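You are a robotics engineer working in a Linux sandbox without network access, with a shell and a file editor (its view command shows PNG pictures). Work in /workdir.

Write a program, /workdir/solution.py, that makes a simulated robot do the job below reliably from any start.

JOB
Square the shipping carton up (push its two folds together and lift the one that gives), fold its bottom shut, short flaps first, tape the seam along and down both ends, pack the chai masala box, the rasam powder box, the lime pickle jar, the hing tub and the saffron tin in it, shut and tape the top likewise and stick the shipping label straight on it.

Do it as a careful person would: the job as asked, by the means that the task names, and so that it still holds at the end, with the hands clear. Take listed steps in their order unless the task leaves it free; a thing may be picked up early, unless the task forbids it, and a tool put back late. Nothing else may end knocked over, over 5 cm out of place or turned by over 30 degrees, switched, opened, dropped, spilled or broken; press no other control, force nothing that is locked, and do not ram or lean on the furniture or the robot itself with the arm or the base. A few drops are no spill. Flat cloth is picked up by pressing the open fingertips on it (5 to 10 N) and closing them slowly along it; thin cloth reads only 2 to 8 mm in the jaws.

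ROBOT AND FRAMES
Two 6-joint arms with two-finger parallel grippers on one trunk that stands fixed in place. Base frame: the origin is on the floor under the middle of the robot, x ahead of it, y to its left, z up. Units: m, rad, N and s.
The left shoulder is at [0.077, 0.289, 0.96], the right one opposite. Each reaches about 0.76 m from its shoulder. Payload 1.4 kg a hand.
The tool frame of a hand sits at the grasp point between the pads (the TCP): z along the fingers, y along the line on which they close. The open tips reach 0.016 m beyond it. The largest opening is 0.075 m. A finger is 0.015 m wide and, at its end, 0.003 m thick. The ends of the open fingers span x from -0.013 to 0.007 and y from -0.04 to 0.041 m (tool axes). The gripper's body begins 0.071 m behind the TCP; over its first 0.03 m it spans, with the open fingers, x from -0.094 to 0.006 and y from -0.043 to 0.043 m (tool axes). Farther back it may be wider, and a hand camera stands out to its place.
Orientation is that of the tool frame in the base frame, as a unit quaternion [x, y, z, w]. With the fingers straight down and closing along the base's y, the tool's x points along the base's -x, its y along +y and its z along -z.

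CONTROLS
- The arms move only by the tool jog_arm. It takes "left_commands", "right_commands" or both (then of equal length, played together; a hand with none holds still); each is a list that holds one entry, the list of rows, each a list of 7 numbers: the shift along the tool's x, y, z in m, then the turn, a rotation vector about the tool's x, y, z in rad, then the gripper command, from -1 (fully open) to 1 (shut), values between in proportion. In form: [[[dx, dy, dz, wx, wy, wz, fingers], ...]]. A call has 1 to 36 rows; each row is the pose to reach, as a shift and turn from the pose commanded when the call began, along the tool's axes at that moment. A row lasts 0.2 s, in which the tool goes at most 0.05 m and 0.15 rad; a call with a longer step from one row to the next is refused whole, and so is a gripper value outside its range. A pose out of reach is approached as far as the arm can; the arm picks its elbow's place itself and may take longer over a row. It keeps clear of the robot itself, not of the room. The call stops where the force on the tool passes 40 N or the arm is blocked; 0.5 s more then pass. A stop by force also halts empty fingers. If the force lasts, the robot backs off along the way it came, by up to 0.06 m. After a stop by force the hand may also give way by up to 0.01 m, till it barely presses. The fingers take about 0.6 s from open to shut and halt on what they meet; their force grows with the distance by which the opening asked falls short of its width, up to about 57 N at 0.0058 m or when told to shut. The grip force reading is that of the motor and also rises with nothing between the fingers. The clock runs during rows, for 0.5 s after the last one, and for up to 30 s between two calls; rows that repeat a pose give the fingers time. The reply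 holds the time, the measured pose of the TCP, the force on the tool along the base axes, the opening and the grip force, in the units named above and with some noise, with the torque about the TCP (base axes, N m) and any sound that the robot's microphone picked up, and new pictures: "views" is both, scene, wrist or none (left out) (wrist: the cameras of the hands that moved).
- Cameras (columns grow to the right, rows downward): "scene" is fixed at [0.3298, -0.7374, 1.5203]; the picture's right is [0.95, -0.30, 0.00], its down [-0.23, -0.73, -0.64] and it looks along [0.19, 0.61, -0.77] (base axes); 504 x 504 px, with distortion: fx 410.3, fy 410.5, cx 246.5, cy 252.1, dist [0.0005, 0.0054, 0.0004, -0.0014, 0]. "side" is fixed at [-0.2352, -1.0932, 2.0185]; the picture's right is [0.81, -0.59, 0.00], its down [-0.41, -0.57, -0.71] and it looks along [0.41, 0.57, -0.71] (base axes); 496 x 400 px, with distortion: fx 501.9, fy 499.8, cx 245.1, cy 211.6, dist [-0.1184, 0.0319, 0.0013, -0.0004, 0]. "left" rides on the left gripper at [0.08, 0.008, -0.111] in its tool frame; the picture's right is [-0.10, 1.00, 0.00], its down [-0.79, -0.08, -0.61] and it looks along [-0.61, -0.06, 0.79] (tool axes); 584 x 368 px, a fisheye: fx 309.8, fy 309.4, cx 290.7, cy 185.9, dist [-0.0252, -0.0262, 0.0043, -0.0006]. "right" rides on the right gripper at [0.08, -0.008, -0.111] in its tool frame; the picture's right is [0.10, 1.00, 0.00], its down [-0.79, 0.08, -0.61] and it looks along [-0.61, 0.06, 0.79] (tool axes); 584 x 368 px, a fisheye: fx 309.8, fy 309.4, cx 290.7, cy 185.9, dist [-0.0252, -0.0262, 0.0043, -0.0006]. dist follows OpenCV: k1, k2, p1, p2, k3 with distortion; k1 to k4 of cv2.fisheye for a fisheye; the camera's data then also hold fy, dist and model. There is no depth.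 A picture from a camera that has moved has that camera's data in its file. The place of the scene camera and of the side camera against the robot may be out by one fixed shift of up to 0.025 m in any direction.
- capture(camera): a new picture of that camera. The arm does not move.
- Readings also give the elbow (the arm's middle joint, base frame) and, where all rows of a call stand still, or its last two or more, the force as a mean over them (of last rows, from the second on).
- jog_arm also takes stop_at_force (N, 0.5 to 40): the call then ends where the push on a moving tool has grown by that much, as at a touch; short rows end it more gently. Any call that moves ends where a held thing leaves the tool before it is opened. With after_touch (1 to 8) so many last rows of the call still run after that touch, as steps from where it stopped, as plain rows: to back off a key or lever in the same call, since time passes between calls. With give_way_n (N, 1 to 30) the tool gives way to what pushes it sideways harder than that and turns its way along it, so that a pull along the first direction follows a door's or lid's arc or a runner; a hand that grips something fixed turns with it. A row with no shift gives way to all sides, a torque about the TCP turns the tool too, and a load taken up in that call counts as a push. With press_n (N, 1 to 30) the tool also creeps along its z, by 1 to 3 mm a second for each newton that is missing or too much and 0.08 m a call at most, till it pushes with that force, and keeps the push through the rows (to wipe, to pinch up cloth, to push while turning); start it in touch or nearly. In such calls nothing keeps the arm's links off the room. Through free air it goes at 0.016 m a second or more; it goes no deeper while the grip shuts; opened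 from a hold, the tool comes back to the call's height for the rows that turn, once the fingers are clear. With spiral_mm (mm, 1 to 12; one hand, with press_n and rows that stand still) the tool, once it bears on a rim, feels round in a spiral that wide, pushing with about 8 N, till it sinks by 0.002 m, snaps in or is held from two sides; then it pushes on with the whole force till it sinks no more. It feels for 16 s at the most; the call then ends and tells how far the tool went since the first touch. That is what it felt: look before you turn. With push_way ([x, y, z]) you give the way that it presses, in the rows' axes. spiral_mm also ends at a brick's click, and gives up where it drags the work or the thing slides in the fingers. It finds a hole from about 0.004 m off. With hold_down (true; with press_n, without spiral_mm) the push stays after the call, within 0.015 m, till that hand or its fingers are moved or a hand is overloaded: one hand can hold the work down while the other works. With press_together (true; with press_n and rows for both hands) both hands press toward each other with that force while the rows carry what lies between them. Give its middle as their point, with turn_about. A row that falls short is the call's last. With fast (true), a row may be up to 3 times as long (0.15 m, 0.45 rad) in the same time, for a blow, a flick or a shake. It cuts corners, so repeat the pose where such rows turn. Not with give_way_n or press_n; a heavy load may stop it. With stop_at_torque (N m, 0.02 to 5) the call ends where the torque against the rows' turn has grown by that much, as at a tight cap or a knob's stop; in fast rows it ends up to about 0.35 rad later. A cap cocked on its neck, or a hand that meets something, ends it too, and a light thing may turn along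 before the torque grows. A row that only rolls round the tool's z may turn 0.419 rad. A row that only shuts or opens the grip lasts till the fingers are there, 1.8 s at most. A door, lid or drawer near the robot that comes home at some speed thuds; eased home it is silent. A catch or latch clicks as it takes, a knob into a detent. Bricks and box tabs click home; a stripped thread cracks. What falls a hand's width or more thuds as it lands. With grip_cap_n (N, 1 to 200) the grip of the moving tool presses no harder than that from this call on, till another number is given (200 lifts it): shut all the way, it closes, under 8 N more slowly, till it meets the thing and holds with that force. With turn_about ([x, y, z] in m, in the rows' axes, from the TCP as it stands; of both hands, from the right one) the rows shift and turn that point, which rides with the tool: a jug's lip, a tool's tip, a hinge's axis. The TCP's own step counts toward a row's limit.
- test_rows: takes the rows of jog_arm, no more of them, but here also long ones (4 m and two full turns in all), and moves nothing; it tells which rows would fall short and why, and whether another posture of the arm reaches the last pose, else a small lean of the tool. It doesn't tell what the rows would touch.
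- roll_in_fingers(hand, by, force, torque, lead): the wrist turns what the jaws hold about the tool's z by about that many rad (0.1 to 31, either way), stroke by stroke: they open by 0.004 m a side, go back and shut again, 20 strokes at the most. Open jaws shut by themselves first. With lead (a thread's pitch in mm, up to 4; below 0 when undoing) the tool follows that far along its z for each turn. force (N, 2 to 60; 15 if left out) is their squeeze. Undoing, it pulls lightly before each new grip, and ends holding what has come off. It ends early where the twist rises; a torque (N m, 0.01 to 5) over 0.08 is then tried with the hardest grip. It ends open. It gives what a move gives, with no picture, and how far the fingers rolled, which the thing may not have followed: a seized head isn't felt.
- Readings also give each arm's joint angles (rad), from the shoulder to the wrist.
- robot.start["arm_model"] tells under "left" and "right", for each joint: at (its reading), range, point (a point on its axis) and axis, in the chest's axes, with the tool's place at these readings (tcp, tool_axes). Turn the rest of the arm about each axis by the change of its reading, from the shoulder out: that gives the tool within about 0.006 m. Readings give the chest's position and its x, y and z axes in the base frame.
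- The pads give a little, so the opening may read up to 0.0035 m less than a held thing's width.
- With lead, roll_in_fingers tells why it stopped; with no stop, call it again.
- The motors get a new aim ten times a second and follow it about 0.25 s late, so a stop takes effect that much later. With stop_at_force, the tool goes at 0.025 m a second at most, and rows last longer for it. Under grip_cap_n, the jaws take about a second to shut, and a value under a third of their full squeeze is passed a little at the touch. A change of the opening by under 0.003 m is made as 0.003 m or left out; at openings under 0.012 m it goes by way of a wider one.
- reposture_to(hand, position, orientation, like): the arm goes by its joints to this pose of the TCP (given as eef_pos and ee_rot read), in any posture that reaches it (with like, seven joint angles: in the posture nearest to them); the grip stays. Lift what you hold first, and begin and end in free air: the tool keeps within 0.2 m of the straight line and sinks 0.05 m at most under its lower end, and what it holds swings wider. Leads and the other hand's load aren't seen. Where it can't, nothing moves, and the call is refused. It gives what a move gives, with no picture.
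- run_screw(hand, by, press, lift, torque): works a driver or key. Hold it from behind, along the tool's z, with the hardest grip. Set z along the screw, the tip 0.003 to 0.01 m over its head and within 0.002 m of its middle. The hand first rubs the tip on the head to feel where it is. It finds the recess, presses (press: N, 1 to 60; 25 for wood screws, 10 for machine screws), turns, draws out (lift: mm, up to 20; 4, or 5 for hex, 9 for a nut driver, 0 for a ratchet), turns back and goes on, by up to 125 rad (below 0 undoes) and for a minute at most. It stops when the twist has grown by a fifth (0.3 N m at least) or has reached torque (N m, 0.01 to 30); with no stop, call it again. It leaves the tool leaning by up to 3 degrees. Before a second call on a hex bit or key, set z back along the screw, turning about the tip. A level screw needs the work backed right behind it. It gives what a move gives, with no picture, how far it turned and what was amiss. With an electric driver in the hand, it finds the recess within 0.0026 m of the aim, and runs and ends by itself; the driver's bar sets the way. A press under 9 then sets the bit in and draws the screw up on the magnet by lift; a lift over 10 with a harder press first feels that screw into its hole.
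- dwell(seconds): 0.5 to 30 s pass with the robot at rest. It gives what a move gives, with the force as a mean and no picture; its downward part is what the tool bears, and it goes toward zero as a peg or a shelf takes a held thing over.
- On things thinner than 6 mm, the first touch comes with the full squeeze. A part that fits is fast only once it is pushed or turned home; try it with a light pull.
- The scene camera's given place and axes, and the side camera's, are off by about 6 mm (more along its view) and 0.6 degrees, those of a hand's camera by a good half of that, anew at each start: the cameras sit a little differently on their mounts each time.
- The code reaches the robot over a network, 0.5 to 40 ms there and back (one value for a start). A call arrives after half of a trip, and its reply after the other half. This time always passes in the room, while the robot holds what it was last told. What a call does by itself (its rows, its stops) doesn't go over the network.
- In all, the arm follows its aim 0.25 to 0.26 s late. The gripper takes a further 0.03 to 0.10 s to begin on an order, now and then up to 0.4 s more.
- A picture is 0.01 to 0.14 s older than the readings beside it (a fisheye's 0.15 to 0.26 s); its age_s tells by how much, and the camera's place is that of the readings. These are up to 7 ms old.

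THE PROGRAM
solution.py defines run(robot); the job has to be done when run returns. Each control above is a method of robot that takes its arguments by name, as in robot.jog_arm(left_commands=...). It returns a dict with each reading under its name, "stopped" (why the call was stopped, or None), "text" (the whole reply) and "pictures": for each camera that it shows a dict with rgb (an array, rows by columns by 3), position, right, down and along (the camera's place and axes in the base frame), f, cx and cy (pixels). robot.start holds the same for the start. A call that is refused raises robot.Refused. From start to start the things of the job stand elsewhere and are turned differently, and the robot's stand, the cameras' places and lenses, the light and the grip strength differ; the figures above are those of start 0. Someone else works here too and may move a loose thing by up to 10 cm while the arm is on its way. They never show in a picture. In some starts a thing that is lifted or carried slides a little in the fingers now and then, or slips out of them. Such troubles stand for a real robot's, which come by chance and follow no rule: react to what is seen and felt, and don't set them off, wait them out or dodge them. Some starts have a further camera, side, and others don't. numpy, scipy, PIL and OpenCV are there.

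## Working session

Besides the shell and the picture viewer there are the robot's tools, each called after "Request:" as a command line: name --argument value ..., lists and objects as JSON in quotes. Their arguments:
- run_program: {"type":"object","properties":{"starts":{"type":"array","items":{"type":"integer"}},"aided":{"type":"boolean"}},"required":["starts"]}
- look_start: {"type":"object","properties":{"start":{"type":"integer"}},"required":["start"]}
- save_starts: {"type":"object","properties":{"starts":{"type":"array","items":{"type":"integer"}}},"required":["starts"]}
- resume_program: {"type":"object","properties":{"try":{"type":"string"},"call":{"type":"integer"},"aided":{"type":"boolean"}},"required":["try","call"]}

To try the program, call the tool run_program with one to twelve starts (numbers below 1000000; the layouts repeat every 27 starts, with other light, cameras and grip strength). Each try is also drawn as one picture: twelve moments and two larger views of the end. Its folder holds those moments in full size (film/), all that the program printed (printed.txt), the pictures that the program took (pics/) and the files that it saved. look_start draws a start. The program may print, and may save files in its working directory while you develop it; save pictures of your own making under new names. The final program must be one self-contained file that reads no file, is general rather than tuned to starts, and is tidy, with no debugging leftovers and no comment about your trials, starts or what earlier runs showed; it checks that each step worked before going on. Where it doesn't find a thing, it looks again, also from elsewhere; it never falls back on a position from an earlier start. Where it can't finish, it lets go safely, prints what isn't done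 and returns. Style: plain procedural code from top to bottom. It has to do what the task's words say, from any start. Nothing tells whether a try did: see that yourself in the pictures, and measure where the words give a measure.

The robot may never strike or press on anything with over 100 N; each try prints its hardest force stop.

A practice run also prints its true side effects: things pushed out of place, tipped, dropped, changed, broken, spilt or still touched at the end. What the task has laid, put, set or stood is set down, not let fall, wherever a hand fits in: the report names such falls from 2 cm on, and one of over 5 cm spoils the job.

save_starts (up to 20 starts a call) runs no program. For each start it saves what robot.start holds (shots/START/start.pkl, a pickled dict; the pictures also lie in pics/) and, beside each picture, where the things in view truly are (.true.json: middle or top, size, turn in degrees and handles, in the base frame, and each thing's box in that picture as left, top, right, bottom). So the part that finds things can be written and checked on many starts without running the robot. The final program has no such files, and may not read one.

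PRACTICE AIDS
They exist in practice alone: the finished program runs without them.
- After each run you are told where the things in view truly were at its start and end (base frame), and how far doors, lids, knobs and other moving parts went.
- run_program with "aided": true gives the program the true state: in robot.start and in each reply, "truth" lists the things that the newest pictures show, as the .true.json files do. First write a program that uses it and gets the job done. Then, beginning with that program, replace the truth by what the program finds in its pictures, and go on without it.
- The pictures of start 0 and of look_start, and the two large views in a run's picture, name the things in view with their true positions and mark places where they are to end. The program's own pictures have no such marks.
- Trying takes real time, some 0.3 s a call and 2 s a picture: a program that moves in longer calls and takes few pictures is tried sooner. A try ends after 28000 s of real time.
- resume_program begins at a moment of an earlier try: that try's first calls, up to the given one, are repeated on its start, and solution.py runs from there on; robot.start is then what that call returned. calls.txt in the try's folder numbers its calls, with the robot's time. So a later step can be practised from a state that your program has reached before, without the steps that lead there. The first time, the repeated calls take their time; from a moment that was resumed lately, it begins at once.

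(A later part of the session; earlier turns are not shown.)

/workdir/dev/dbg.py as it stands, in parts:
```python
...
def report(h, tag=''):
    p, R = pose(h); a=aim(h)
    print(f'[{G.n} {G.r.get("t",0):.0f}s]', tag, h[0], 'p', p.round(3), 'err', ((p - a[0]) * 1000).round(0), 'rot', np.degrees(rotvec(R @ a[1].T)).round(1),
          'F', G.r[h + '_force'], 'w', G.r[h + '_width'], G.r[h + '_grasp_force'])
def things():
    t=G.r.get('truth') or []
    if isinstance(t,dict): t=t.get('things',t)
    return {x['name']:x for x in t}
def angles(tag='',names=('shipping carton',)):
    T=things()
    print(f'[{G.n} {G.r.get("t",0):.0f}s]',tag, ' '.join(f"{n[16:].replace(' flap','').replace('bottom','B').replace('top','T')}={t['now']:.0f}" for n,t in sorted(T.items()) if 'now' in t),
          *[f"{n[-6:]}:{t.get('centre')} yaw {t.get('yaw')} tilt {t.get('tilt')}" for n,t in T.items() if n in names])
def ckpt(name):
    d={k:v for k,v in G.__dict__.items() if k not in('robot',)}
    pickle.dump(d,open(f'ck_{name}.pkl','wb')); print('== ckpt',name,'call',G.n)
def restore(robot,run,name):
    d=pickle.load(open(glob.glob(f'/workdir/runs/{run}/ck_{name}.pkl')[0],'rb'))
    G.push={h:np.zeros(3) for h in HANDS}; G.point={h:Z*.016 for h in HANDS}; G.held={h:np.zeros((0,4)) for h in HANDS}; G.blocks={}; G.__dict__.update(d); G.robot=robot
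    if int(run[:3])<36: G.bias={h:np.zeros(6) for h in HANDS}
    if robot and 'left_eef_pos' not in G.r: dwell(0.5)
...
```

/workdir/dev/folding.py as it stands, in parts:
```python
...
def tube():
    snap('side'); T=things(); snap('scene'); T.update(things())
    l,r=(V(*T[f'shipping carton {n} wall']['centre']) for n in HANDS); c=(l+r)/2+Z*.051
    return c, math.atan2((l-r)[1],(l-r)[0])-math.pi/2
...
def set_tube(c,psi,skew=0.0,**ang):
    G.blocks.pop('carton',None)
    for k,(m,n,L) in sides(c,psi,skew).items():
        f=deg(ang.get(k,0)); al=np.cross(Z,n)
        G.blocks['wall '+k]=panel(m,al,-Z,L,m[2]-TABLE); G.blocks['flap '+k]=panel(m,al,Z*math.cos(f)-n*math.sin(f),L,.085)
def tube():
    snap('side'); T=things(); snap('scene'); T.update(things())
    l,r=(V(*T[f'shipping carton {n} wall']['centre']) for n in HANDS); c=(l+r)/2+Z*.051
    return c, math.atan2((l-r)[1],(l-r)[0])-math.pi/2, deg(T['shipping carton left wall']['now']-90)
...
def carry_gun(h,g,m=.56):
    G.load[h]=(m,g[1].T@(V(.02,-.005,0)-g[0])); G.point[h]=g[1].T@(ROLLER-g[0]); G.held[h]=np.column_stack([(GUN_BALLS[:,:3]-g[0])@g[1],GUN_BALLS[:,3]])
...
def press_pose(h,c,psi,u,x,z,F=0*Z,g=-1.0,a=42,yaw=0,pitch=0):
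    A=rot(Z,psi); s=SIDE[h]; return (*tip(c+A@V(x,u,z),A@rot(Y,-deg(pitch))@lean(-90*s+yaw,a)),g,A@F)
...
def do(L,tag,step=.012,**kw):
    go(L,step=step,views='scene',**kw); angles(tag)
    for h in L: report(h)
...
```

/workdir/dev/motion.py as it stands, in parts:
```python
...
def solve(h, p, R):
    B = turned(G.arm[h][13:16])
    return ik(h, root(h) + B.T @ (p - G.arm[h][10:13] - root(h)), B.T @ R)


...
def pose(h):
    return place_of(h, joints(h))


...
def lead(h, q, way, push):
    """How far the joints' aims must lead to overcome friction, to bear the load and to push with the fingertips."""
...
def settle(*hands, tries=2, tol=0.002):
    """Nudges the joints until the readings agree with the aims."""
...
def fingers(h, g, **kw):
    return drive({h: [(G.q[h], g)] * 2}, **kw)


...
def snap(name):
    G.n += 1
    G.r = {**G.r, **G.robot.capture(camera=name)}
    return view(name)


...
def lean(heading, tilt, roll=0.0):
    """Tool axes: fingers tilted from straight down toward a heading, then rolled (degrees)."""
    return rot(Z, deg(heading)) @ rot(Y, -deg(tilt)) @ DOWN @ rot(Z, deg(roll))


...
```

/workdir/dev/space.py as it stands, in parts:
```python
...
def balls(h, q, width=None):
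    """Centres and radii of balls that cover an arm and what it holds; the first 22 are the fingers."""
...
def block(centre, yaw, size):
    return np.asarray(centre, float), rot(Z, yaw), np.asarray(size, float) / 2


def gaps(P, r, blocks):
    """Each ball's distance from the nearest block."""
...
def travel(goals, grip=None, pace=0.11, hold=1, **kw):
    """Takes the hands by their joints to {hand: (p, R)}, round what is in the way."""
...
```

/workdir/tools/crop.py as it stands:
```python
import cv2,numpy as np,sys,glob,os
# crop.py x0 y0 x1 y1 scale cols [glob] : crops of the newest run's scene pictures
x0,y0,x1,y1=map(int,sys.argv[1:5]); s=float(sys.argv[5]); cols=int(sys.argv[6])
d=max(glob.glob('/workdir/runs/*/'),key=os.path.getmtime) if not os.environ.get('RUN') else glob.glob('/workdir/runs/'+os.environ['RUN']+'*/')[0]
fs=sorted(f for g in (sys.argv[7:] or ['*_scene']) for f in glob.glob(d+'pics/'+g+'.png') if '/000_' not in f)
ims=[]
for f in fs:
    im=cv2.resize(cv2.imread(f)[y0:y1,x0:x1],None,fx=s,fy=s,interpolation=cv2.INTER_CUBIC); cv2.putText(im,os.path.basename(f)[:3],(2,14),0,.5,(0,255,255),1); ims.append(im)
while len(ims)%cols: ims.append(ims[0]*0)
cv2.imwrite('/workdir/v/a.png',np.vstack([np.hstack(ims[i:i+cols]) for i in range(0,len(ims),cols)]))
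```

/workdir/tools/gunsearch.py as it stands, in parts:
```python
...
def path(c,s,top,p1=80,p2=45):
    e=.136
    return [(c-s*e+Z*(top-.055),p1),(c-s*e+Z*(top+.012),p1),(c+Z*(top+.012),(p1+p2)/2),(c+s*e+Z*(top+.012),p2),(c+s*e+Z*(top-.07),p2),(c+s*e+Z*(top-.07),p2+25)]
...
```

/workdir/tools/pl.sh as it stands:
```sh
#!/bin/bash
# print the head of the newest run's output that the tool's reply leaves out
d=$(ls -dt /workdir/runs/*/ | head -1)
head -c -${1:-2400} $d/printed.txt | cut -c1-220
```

```bash
cd /workdir
cat > dev/taping.py <<'E'
from folding import *
class Seam:
    def __init__(s,c,psi): s.c,s.psi,s.A=c,psi,rot(Z,psi)
    def roller(s,u,z,pitch,along=0.0,down=0.0,v=0.0):
        return (*on(gun(s.c+s.A@V(v,u,z),s.A@Y,pitch),G.g),1.0,s.A@V(0,along,-down))
    def stop(s,gap=0.0,F=0.0,up=0.0):
        return (*tip(s.c+s.A@V(0,.124+gap,-.04+up),s.A@lean(-90,62)),-1.0,-s.A@Y*F)
    def where(s):
        p,R=pose('right'); return s.A.T@(p+R@G.point['right']-s.c)
def roll(S,L,tag,step=.008,**kw):
    go({'right':L},step=step,turn=.08,**kw); print(f'[{G.n}]',tag,(S.where()*1000).round(0),G.r['right_force']); return 'rip' in G.r['text']
def tack(S):
    at=S.roller
    go({'right':[at(-.16,.05,85),at(-.10,.04,85)]},step=.02); settle('right')
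    roll(S,[at(-.10,.014,85),at(-.10,.014,85,0,5),at(-.10,.014,85,0,10),at(-.10,.014,85,0,10),at(-.01,.014,100,2,10)],'tack',views='scene')
    roll(S,[at(-.01,.014,135,0,7),at(-.01,.018,150,0,7),at(-.01,.018,150,0,7)],'cut')
    roll(S,[at(-.01,.02,150),at(-.02,.05,140),at(-.1,.06,100),at(-.17,.04,85)],'off',.02,views='scene')
def turn_box(S,goal,gpsi):
    set_tube(S.c,S.psi,0,left=90,right=90,far=90,near=90)
    travel({'left':S.stop(.03),'right':S.roller(-.165,-.055,85)},pace=.08); fingers('left',-1)
    go({'left':[S.stop(),S.stop(0,2)],'right':[S.roller(-.134,-.055,85),S.roller(-.134,-.055,85,2)]},step=.008)
    L=[Seam(S.c+(V(*goal,S.c[2])-S.c)*k,S.psi+(gpsi-S.psi)*k) for k in np.linspace(.2,1,5)]
    do({'left':[s.stop(0,2) for s in L],'right':[s.roller(-.134,-.055,85,2) for s in L]},'turned',.012,turn=.07)
    c,psi,_=tube(); print(c,math.degrees(psi)); return Seam(c,psi)
def strip(S):
    at=S.roller; set_tube(S.c,S.psi,0,left=90,right=90,far=90,near=90)
    go({'right':[at(-.15,-.06,85)]*2},step=.01); settle('right')
    go({'left':[S.stop(),S.stop(0,3),S.stop(0,6),S.stop(0,6)],'right':[at(-.134,-.06,85),at(-.134,-.06,85,3.5),at(-.134,-.06,85,7),at(-.134,-.06,85,7)]},step=.008)
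    roll(S,[at(-.134,-.06,85,7),at(-.134,-.012,85,7,-1)],'wall',views='scene'); angles()
    go({'left':[S.stop(0,3),S.stop()],'right':[at(-.134,-.01,85,3),at(-.135,-.005,85)]},step=.008)
    roll(S,[at(-.135,.02,85),at(-.11,.02,85),at(-.11,.014,85,0,5),at(-.11,.014,85,0,10),at(-.05,.014,80,2,10)],'corner',views='scene')
    a=S.stop(.04,0,.08); go({'left':[S.stop(.03),a]},step=.02)
    pr=lambda z,F=0: (*tip(S.c+S.A@V(.025,.02,z),lean(-110,72)),.8,-Z*F)
    w=pr(.05); travel({'left':(w[0]+S.A@V(.06,0,0),w[1])},grip=.8)
    roll(S,[at(.03,.014,65,2,10)],'top'); roll(S,[at(.108,.014,44,2,10)],'top',views='scene')
    go({'left':[pr(.04),pr(.003),pr(.003,6),pr(.003,12)]},step=.02); report('left')
    roll(S,[at(.11,.014,42,0,4),at(.113,.02,42),at(.14,.015,40),at(.14,-.01,40),at(.134,-.012,40,-3.5),at(.134,-.012,40,-7),at(.134,-.06,40,-7,1)],'down',views='scene'); angles()
    roll(S,[at(.134,-.06,50,-5),at(.138,-.06,60,-5),at(.138,-.06,60,-5)],'cut',views='scene'); angles()
    roll(S,[at(.14,-.06,60),at(.17,-.05,65),at(.17,.05,75)],'off',.015)
    go({'left':[pr(.003,5),pr(.004),pr(.05)]},step=.02); travel({'left':(V(.42,.2,1.0),lean(-30,45))},grip=-1.0)
    roll(S,[at(0,.08,85),at(-.17,.05,85)],'back',.02,views='both'); snap('left')
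E
cat > solution.py <<'E'
import sys; sys.path.insert(0, '/workdir/dev')
from taping import *
def run(robot):
    restore(robot,'050_start5','gun'); carry_gun('right',G.g,.3); S=Seam(*G.box)
    tack(S)
    pr=lambda z,F=0: press_pose('left',S.c,S.psi,.085,0,z,-Z*F,a=54)
    do({'left':[pr(.003,6),pr(.004),pr(.03)]},'left off')
    if things()['shipping carton front bottom flap']['now']<85: return
    ckpt('tack')
    S=turn_box(S,(.44,-.13),deg(50)); G.box=(S.c,S.psi); ckpt('turned')
    strip(S); ckpt('taped')
E
```

```text
(no output)
```

Request:
resume_program --try "050_start5" --call 122 --aided true

```text
start 5: the program ran to its end; ended at 371 s after 32 calls; force stops 0; side effects: order gun is still touched; picture: runs/056_start5/film.png
truly, at the start (base frame, m): shipping carton middle [0.478, -0.105, 0.742], turned -90.0 degrees; chai masala box middle [0.479, 0.19, 0.777], turned -68.0 degrees; shipping carton inside top [0.433, -0.105, 0.828], turned -90.0 degrees; rasam powder box middle [0.333, 0.112, 0.777], turned 81.0 degrees; lime pickle jar middle [0.588, 0.282, 0.775], turned -138.0 degrees; hing tub middle [0.658, 0.027, 0.771], turned -71.0 degrees; saffron tin middle [0.469, 0.352, 0.758], turned 96.0 degrees; shipping label middle [0.603, 0.14, 0.815], turned -90.0 degrees; shipping carton left bottom flap middle [0.388, -0.07, 0.749], turned to 0.0 degrees (shut 90.0, open 0.0); shipping carton front bottom flap middle [0.384, -0.105, 0.742], turned to 0.0 degrees (shut 90.0, open 0.0); shipping carton left wall middle [0.478, -0.07, 0.749], turned to 2.0 degrees (shut 90.0, open 0.0); shipping carton back bottom flap middle [0.384, -0.275, 0.752], turned to 0.0 degrees (shut 90.0, open 0.0); shipping carton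 right bottom flap middle [0.388, -0.31, 0.745], turned to -0.0 degrees (shut 90.0, open 0.0); shipping carton back wall middle [0.478, -0.275, 0.752], turned to 178.0 degrees (shut 90.0, open 0.0); label feeder middle [0.629, 0.14, 0.777], turned -90.0 degrees; shipping carton left top flap middle [0.568, -0.07, 0.749], turned to 0.0 degrees (shut 90.0, open 0.0)
truly, at the end (base frame, m): shipping carton middle [0.329, 0.015, 0.876], turned -129.0 degrees; chai masala box middle [0.479, 0.19, 0.777], turned -68.0 degrees; shipping carton inside top [0.397, -0.039, 0.921], turned -129.0 degrees; rasam powder box middle [0.322, 0.137, 0.777], turned 82.0 degrees; lime pickle jar middle [0.588, 0.282, 0.775], turned -138.0 degrees; hing tub middle [0.658, 0.027, 0.771], turned -71.0 degrees; saffron tin middle [0.469, 0.352, 0.758], turned 96.0 degrees; shipping label middle [0.603, 0.14, 0.815], turned -90.0 degrees; red tape gun middle [0.568, -0.282, 1.135], turned -121.0 degrees; shipping carton left bottom flap middle [0.446, 0.022, 0.923], turned to 89.8 degrees (shut 90.0, open 0.0); shipping carton left wall middle [0.473, 0.056, 0.876], turned to 89.6 degrees (shut 90.0, open 0.0); shipping carton front bottom flap middle [0.363, -0.012, 0.927], turned to 89.8 degrees (shut 90.0, open 0.0); shipping carton left top flap middle [0.473, 0.056, 0.787], turned to 0.0 degrees (shut 90.0, open 0.0); shipping carton back bottom flap middle [0.431, -0.067, 0.927], turned to 90.0 degrees (shut 90.0, open 0.0); shipping carton front top flap middle [0.329, 0.016, 0.783], turned to -1.1 degrees (shut 90.0, open 0.0); shipping carton right bottom flap middle [0.348, -0.101, 0.923], turned to 89.8 degrees (shut 90.0, open 0.0)
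truly, parts that move: shipping carton left bottom flap turns from 90 (shut) to 0 (open) degrees: 0 at the start, 0 to 90 on the way, 89.8 at the end; shipping carton front bottom flap turns from 90 (shut) to 0 (open) degrees: 0 at the start, 0 to 90.3 on the way, 89.8 at the end; shipping carton left wall turns from 90 (shut) to 0 (open) degrees: 2 at the start, 2 to 89.6 on the way, 89.6 at the end; shipping carton back bottom flap turns from 90 (shut) to 0 (open) degrees: 0 at the start, 0 to 90.3 on the way, 90 at the end; shipping carton right bottom flap turns from 90 (shut) to 0 (open) degrees: -0 at the start, -0 to 90 on the way, 89.8 at the end; shipping carton back wall turns from 90 (shut) to 0 (open) degrees: 178 at the start, 90.4 to 178 on the way, 90.4 at the end; shipping carton left top flap turns from 90 (shut) to 0 (open) degrees: 0 at the start, 0 to 0 on the way, 0 at the end; shipping carton right wall turns from 90 (shut) to 0 (open) degrees: 89.5 at the start, 89.5 to 89.6 on the way, 89.6 at the end
   note 126 ['heard: rip, rip']
[126] tack [-7.  0. 15.] [1.6, -1.1, 6.5]
   note 127 ['heard: rip']
[127] cut [ 17. -19.  46.] [-2.1, -1.6, 11.5]
   note 128 ['heard: snap']
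[128] off [  -4. -165.   43.] [4.2, -1.0, 0.8]
[129 310s] left off back B=90 back wall=90 front B=90 left B=90 left T=-0 left wall=90 right B=90 carton:[0.361, -0.139, 0.876] yaw -86.0 tilt 90
[129 310s]  l p [ 0.441 -0.027  0.959] err [-1.  9. -7.] rot [2.6 0.9 1.1] F [-1.0, 1.6, -3.3] w 0.0751 0.0
== ckpt tack call 129
[133 320s] turned back B=90 back wall=90 front B=90 left B=90 left T=-0 left wall=90 right B=90 carton:[0.376, -0.185, 0.876] yaw -42.0 tilt 90
[133 320s]  l p [ 0.325 -0.035  0.885] err [-10.   6. -10.] rot [ 2.5  2.3 -0.3] F [-4.1, 6.1, 0.9] w 0.0751 0.0
[133 320s]  r p [ 0.548 -0.222  1.075] err [-7.  1.  8.] rot [ 2.1  0.8 -0.2] F [-6.2, -1.0, -8.7] w 0.0219 59.1
[ 0.4345 -0.1205  0.927 ] 48.659281518660805
== ckpt turned call 135
[140] wall [  -4. -116.   -4.] [-2.5, -3.3, -8.0]
[140 327s]  back B=90 back T=0 back wall=90 front B=90 front T=0 left B=90 left T=-0 left wall=90 right B=90 carton:[0.37, -0.18, 0.887] yaw -42.0 tilt 90
[142] corner [ -43. -100.  -14.] [9.9, -7.5, -0.1]
[145] top [-76.  80. -53.] [4.1, 2.0, -0.5]
[146] top [-14. 154. -44.] [-1.1, -5.7, -6.2]
[147 350s]  l p [ 0.461 -0.056  0.941] err [19. 19.  6.] rot [ 0.5 -5.   3.2] F [-2.4, 5.4, 17.7] w 0.007 0.3
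[148] down [-31.  74. -30.] [-1.9, 0.3, -1.8]
[148 355s]  back B=90 back T=5 back wall=90 front B=90 left B=90 left wall=90 right B=90 right wall=90 carton:[0.352, 0.032, 0.876] yaw -131.0 tilt 90
[149] cut [-26.  78. -41.] [-0.7, -0.2, -6.6]
[149 357s]  back B=90 back T=5 back wall=90 front B=90 left B=90 left wall=90 right B=90 right wall=90 carton:[0.352, 0.032, 0.876] yaw -131.0 tilt 90
[150] off [  2. 171.  59.] [-1.8, -2.3, -8.5]
[153] back [   2. -170.   59.] [-7.0, 1.9, -10.0]
== ckpt taped call 154
```

```bash
cd /workdir; tools/pl.sh ; python3 tools/crop.py 60 80 400 420 1 6
```

```text
(no output)
```

View /workdir/v/a.png

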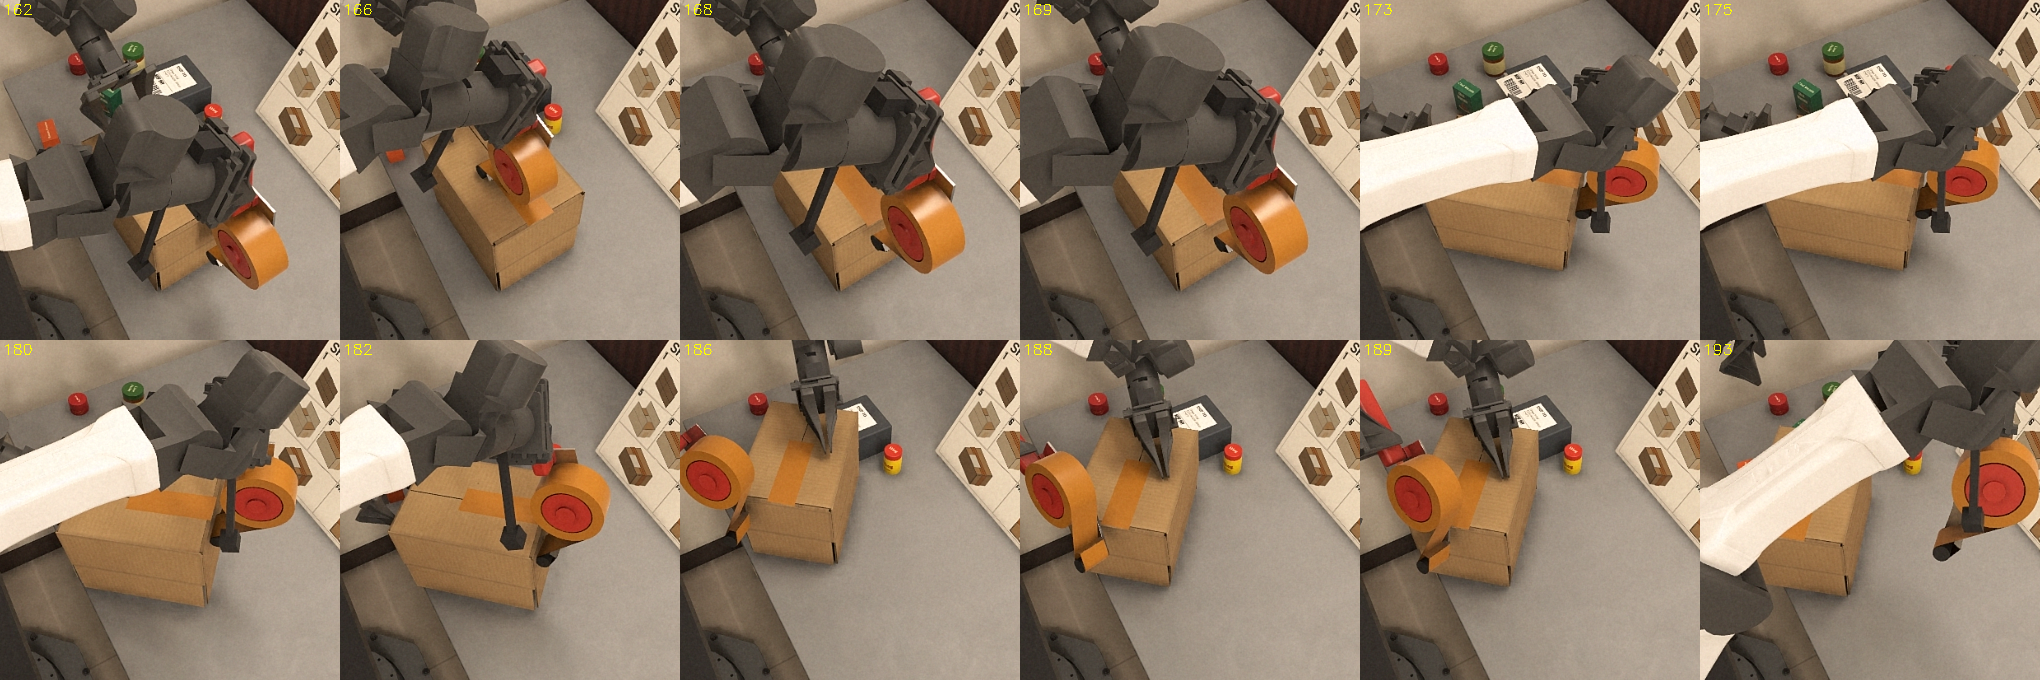

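```bash
cd /workdir
cat > tools/s1.py <<'E'
import sys,pickle; sys.path.insert(0,'/workdir/dev')
from taping import *
restore(None,'056_start5','turned'); 
for k in list(G.blocks):
    if k not in('table','wall','stand'): G.blocks.pop(k)
G.grip['right']=.4; G.grip['left']=1
def leadof(h,q,F):
    l=lead(h,q,np.zeros(6),F); return np.abs(l).max(), np.linalg.norm(fk(h,q+l)[0]-fk(h,q)[0])
PATH=((-.134,-.055,85),(-.134,.01,85),(-.06,.014,85),(-.03,.014,80),(0,.014,75),(.03,.014,70),(.06,.014,65),(.09,.014,55),(.12,.014,42),(.134,0,40),(.134,-.06,40),(.134,-.06,60),(.17,-.03,65))
for sd,cx,cy in ((140,.44,-.13),(140,.42,-.1),(150,.42,-.1),(150,.44,-.07),(155,.44,-.05)):
    A=rot(Z,deg(sd-90)); s=A@Y
    for top in (.927,.843):
        c=V(cx,cy,top)
        S=[solve('right',*on(gun(c+A@V(0,u,z),s,ps),G.g)) for u,z,ps in PATH]
        m=min(x[1] for x in S)
        B=[balls('right',q) for q,_ in S]; mate=(np.vstack([b[0] for b in B]),np.concatenate([b[1] for b in B]))
        res=[]
        for u,v in ((0,.055),(.02,.055)):
          for hd in range(-130,-29,10):
            for a in (35,45,55,65,75):
              for roll in (0,-90,-45):
                p,R=tip(c+A@V(v,u,.002),lean(hd,a,roll)); q,ml=solve('left',p,R)
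                if ml<.2: continue
                lj,lc=leadof('left',q,-Z*14)
                P,r=balls('left',q); D=(np.linalg.norm(P[:,None]-mate[0],axis=2)-r[:,None]-mate[1]).min(1)
                low=gaps(P[22:],r[22:],[block(c-Z*.09,deg(sd-90),(.17,.24,.18)),*G.blocks.values()]).min()
                if low>.01: res.append((round(min(D[22:].min(),.04)*2-lc,3),round(D[22:].min(),3),round(D[:22].min(),3),'lead',round(lc,3),round(lj,2),round(ml,2),u,v,hd,a,roll))
        print(sd,cx,cy,top,round(m,2))
        for r in sorted(res)[::-1][:2]: print('    ',r)
E
python3 tools/s1.py | sed 's/np.float64//g' | tr -d '()'
```

```text
140 0.44 -0.13 0.927 0.59
     -0.002, 0.06, 0.025, 'lead', 0.082, 0.17, 0.47, 0.02, 0.055, -100, 55, -45
     -0.002, 0.041, 0.024, 'lead', 0.082, 0.13, 0.57, 0.02, 0.055, -90, 45, -45
140 0.44 -0.13 0.843 0.59
     0.001, 0.042, 0.025, 'lead', 0.079, 0.14, 0.52, 0.02, 0.055, -100, 45, -45
     -0.003, 0.072, 0.024, 'lead', 0.083, 0.19, 0.32, 0.02, 0.055, -100, 75, -90
140 0.42 -0.1 0.927 0.54
     0.01, 0.042, 0.025, 'lead', 0.07, 0.14, 0.43, 0.02, 0.055, -100, 45, -45
     0.008, 0.042, 0.023, 'lead', 0.072, 0.14, 0.23, 0, 0.055, -100, 45, -45
140 0.42 -0.1 0.843 0.54
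     0.009, 0.044, 0.02, 'lead', 0.071, 0.17, 0.2, 0.02, 0.055, -120, 55, 0
     0.009, 0.038, 0.024, 'lead', 0.068, 0.15, 0.41, 0.02, 0.055, -110, 45, -45
150 0.42 -0.1 0.927 0.59
     0.013, 0.045, 0.023, 'lead', 0.067, 0.15, 0.27, 0.02, 0.055, -100, 35, -90
     0.009, 0.055, 0.024, 'lead', 0.071, 0.18, 0.26, 0.02, 0.055, -110, 55, -45
150 0.42 -0.1 0.843 0.5
     0.014, 0.045, 0.023, 'lead', 0.066, 0.15, 0.31, 0.02, 0.055, -110, 35, -90
     0.011, 0.045, 0.023, 'lead', 0.069, 0.15, 0.6, 0.02, 0.055, -100, 35, -90
150 0.44 -0.07 0.927 0.55
     0.01, 0.044, 0.02, 'lead', 0.07, 0.17, 0.26, 0.02, 0.055, -110, 55, 0
     0.01, 0.038, 0.024, 'lead', 0.067, 0.15, 0.37, 0.02, 0.055, -100, 45, -45
150 0.44 -0.07 0.843 0.61
     0.013, 0.045, 0.023, 'lead', 0.067, 0.15, 0.52, 0.02, 0.055, -100, 35, -90
     0.01, 0.045, 0.022, 'lead', 0.07, 0.15, 0.39, 0, 0.055, -100, 35, -90
155 0.44 -0.05 0.927 0.25
     0.017, 0.046, 0.023, 'lead', 0.063, 0.15, 0.23, 0.02, 0.055, -100, 35, -90
     0.013, 0.047, 0.02, 'lead', 0.067, 0.17, 0.25, 0.02, 0.055, -110, 55, 0
155 0.44 -0.05 0.843 0.55
     0.018, 0.044, 0.024, 'lead', 0.062, 0.15, 0.28, 0.02, 0.055, -110, 35, -90
     0.016, 0.046, 0.023, 'lead', 0.064, 0.15, 0.55, 0.02, 0.055, -100, 35, -90
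```

```bash
cd /workdir; ls; wc -l dev/*.py; cat solution.py
```

```text
cmd
dev
exp1.py
joints.log
pics
runs
shots
solution.py
start0
tools
v
   53 dev/calib.py
   40 dev/dbg.py
  236 dev/folding.py
  134 dev/geo.py
   14 dev/gunlib.py
  253 dev/motion.py
  115 dev/space.py
   41 dev/taping.py
   48 dev/tipping.py
  192 dev/vision.py
 1126 total
import sys; sys.path.insert(0, '/workdir/dev')
from taping import *
def run(robot):
    restore(robot,'050_start5','gun'); carry_gun('right',G.g,.3); S=Seam(*G.box)
    tack(S)
    pr=lambda z,F=0: press_pose('left',S.c,S.psi,.085,0,z,-Z*F,a=54)
    do({'left':[pr(.003,6),pr(.004),pr(.03)]},'left off')
    if things()['shipping carton front bottom flap']['now']<85: return
    ckpt('tack')
    S=turn_box(S,(.44,-.13),deg(50)); G.box=(S.c,S.psi); ckpt('turned')
    strip(S); ckpt('taped')
```

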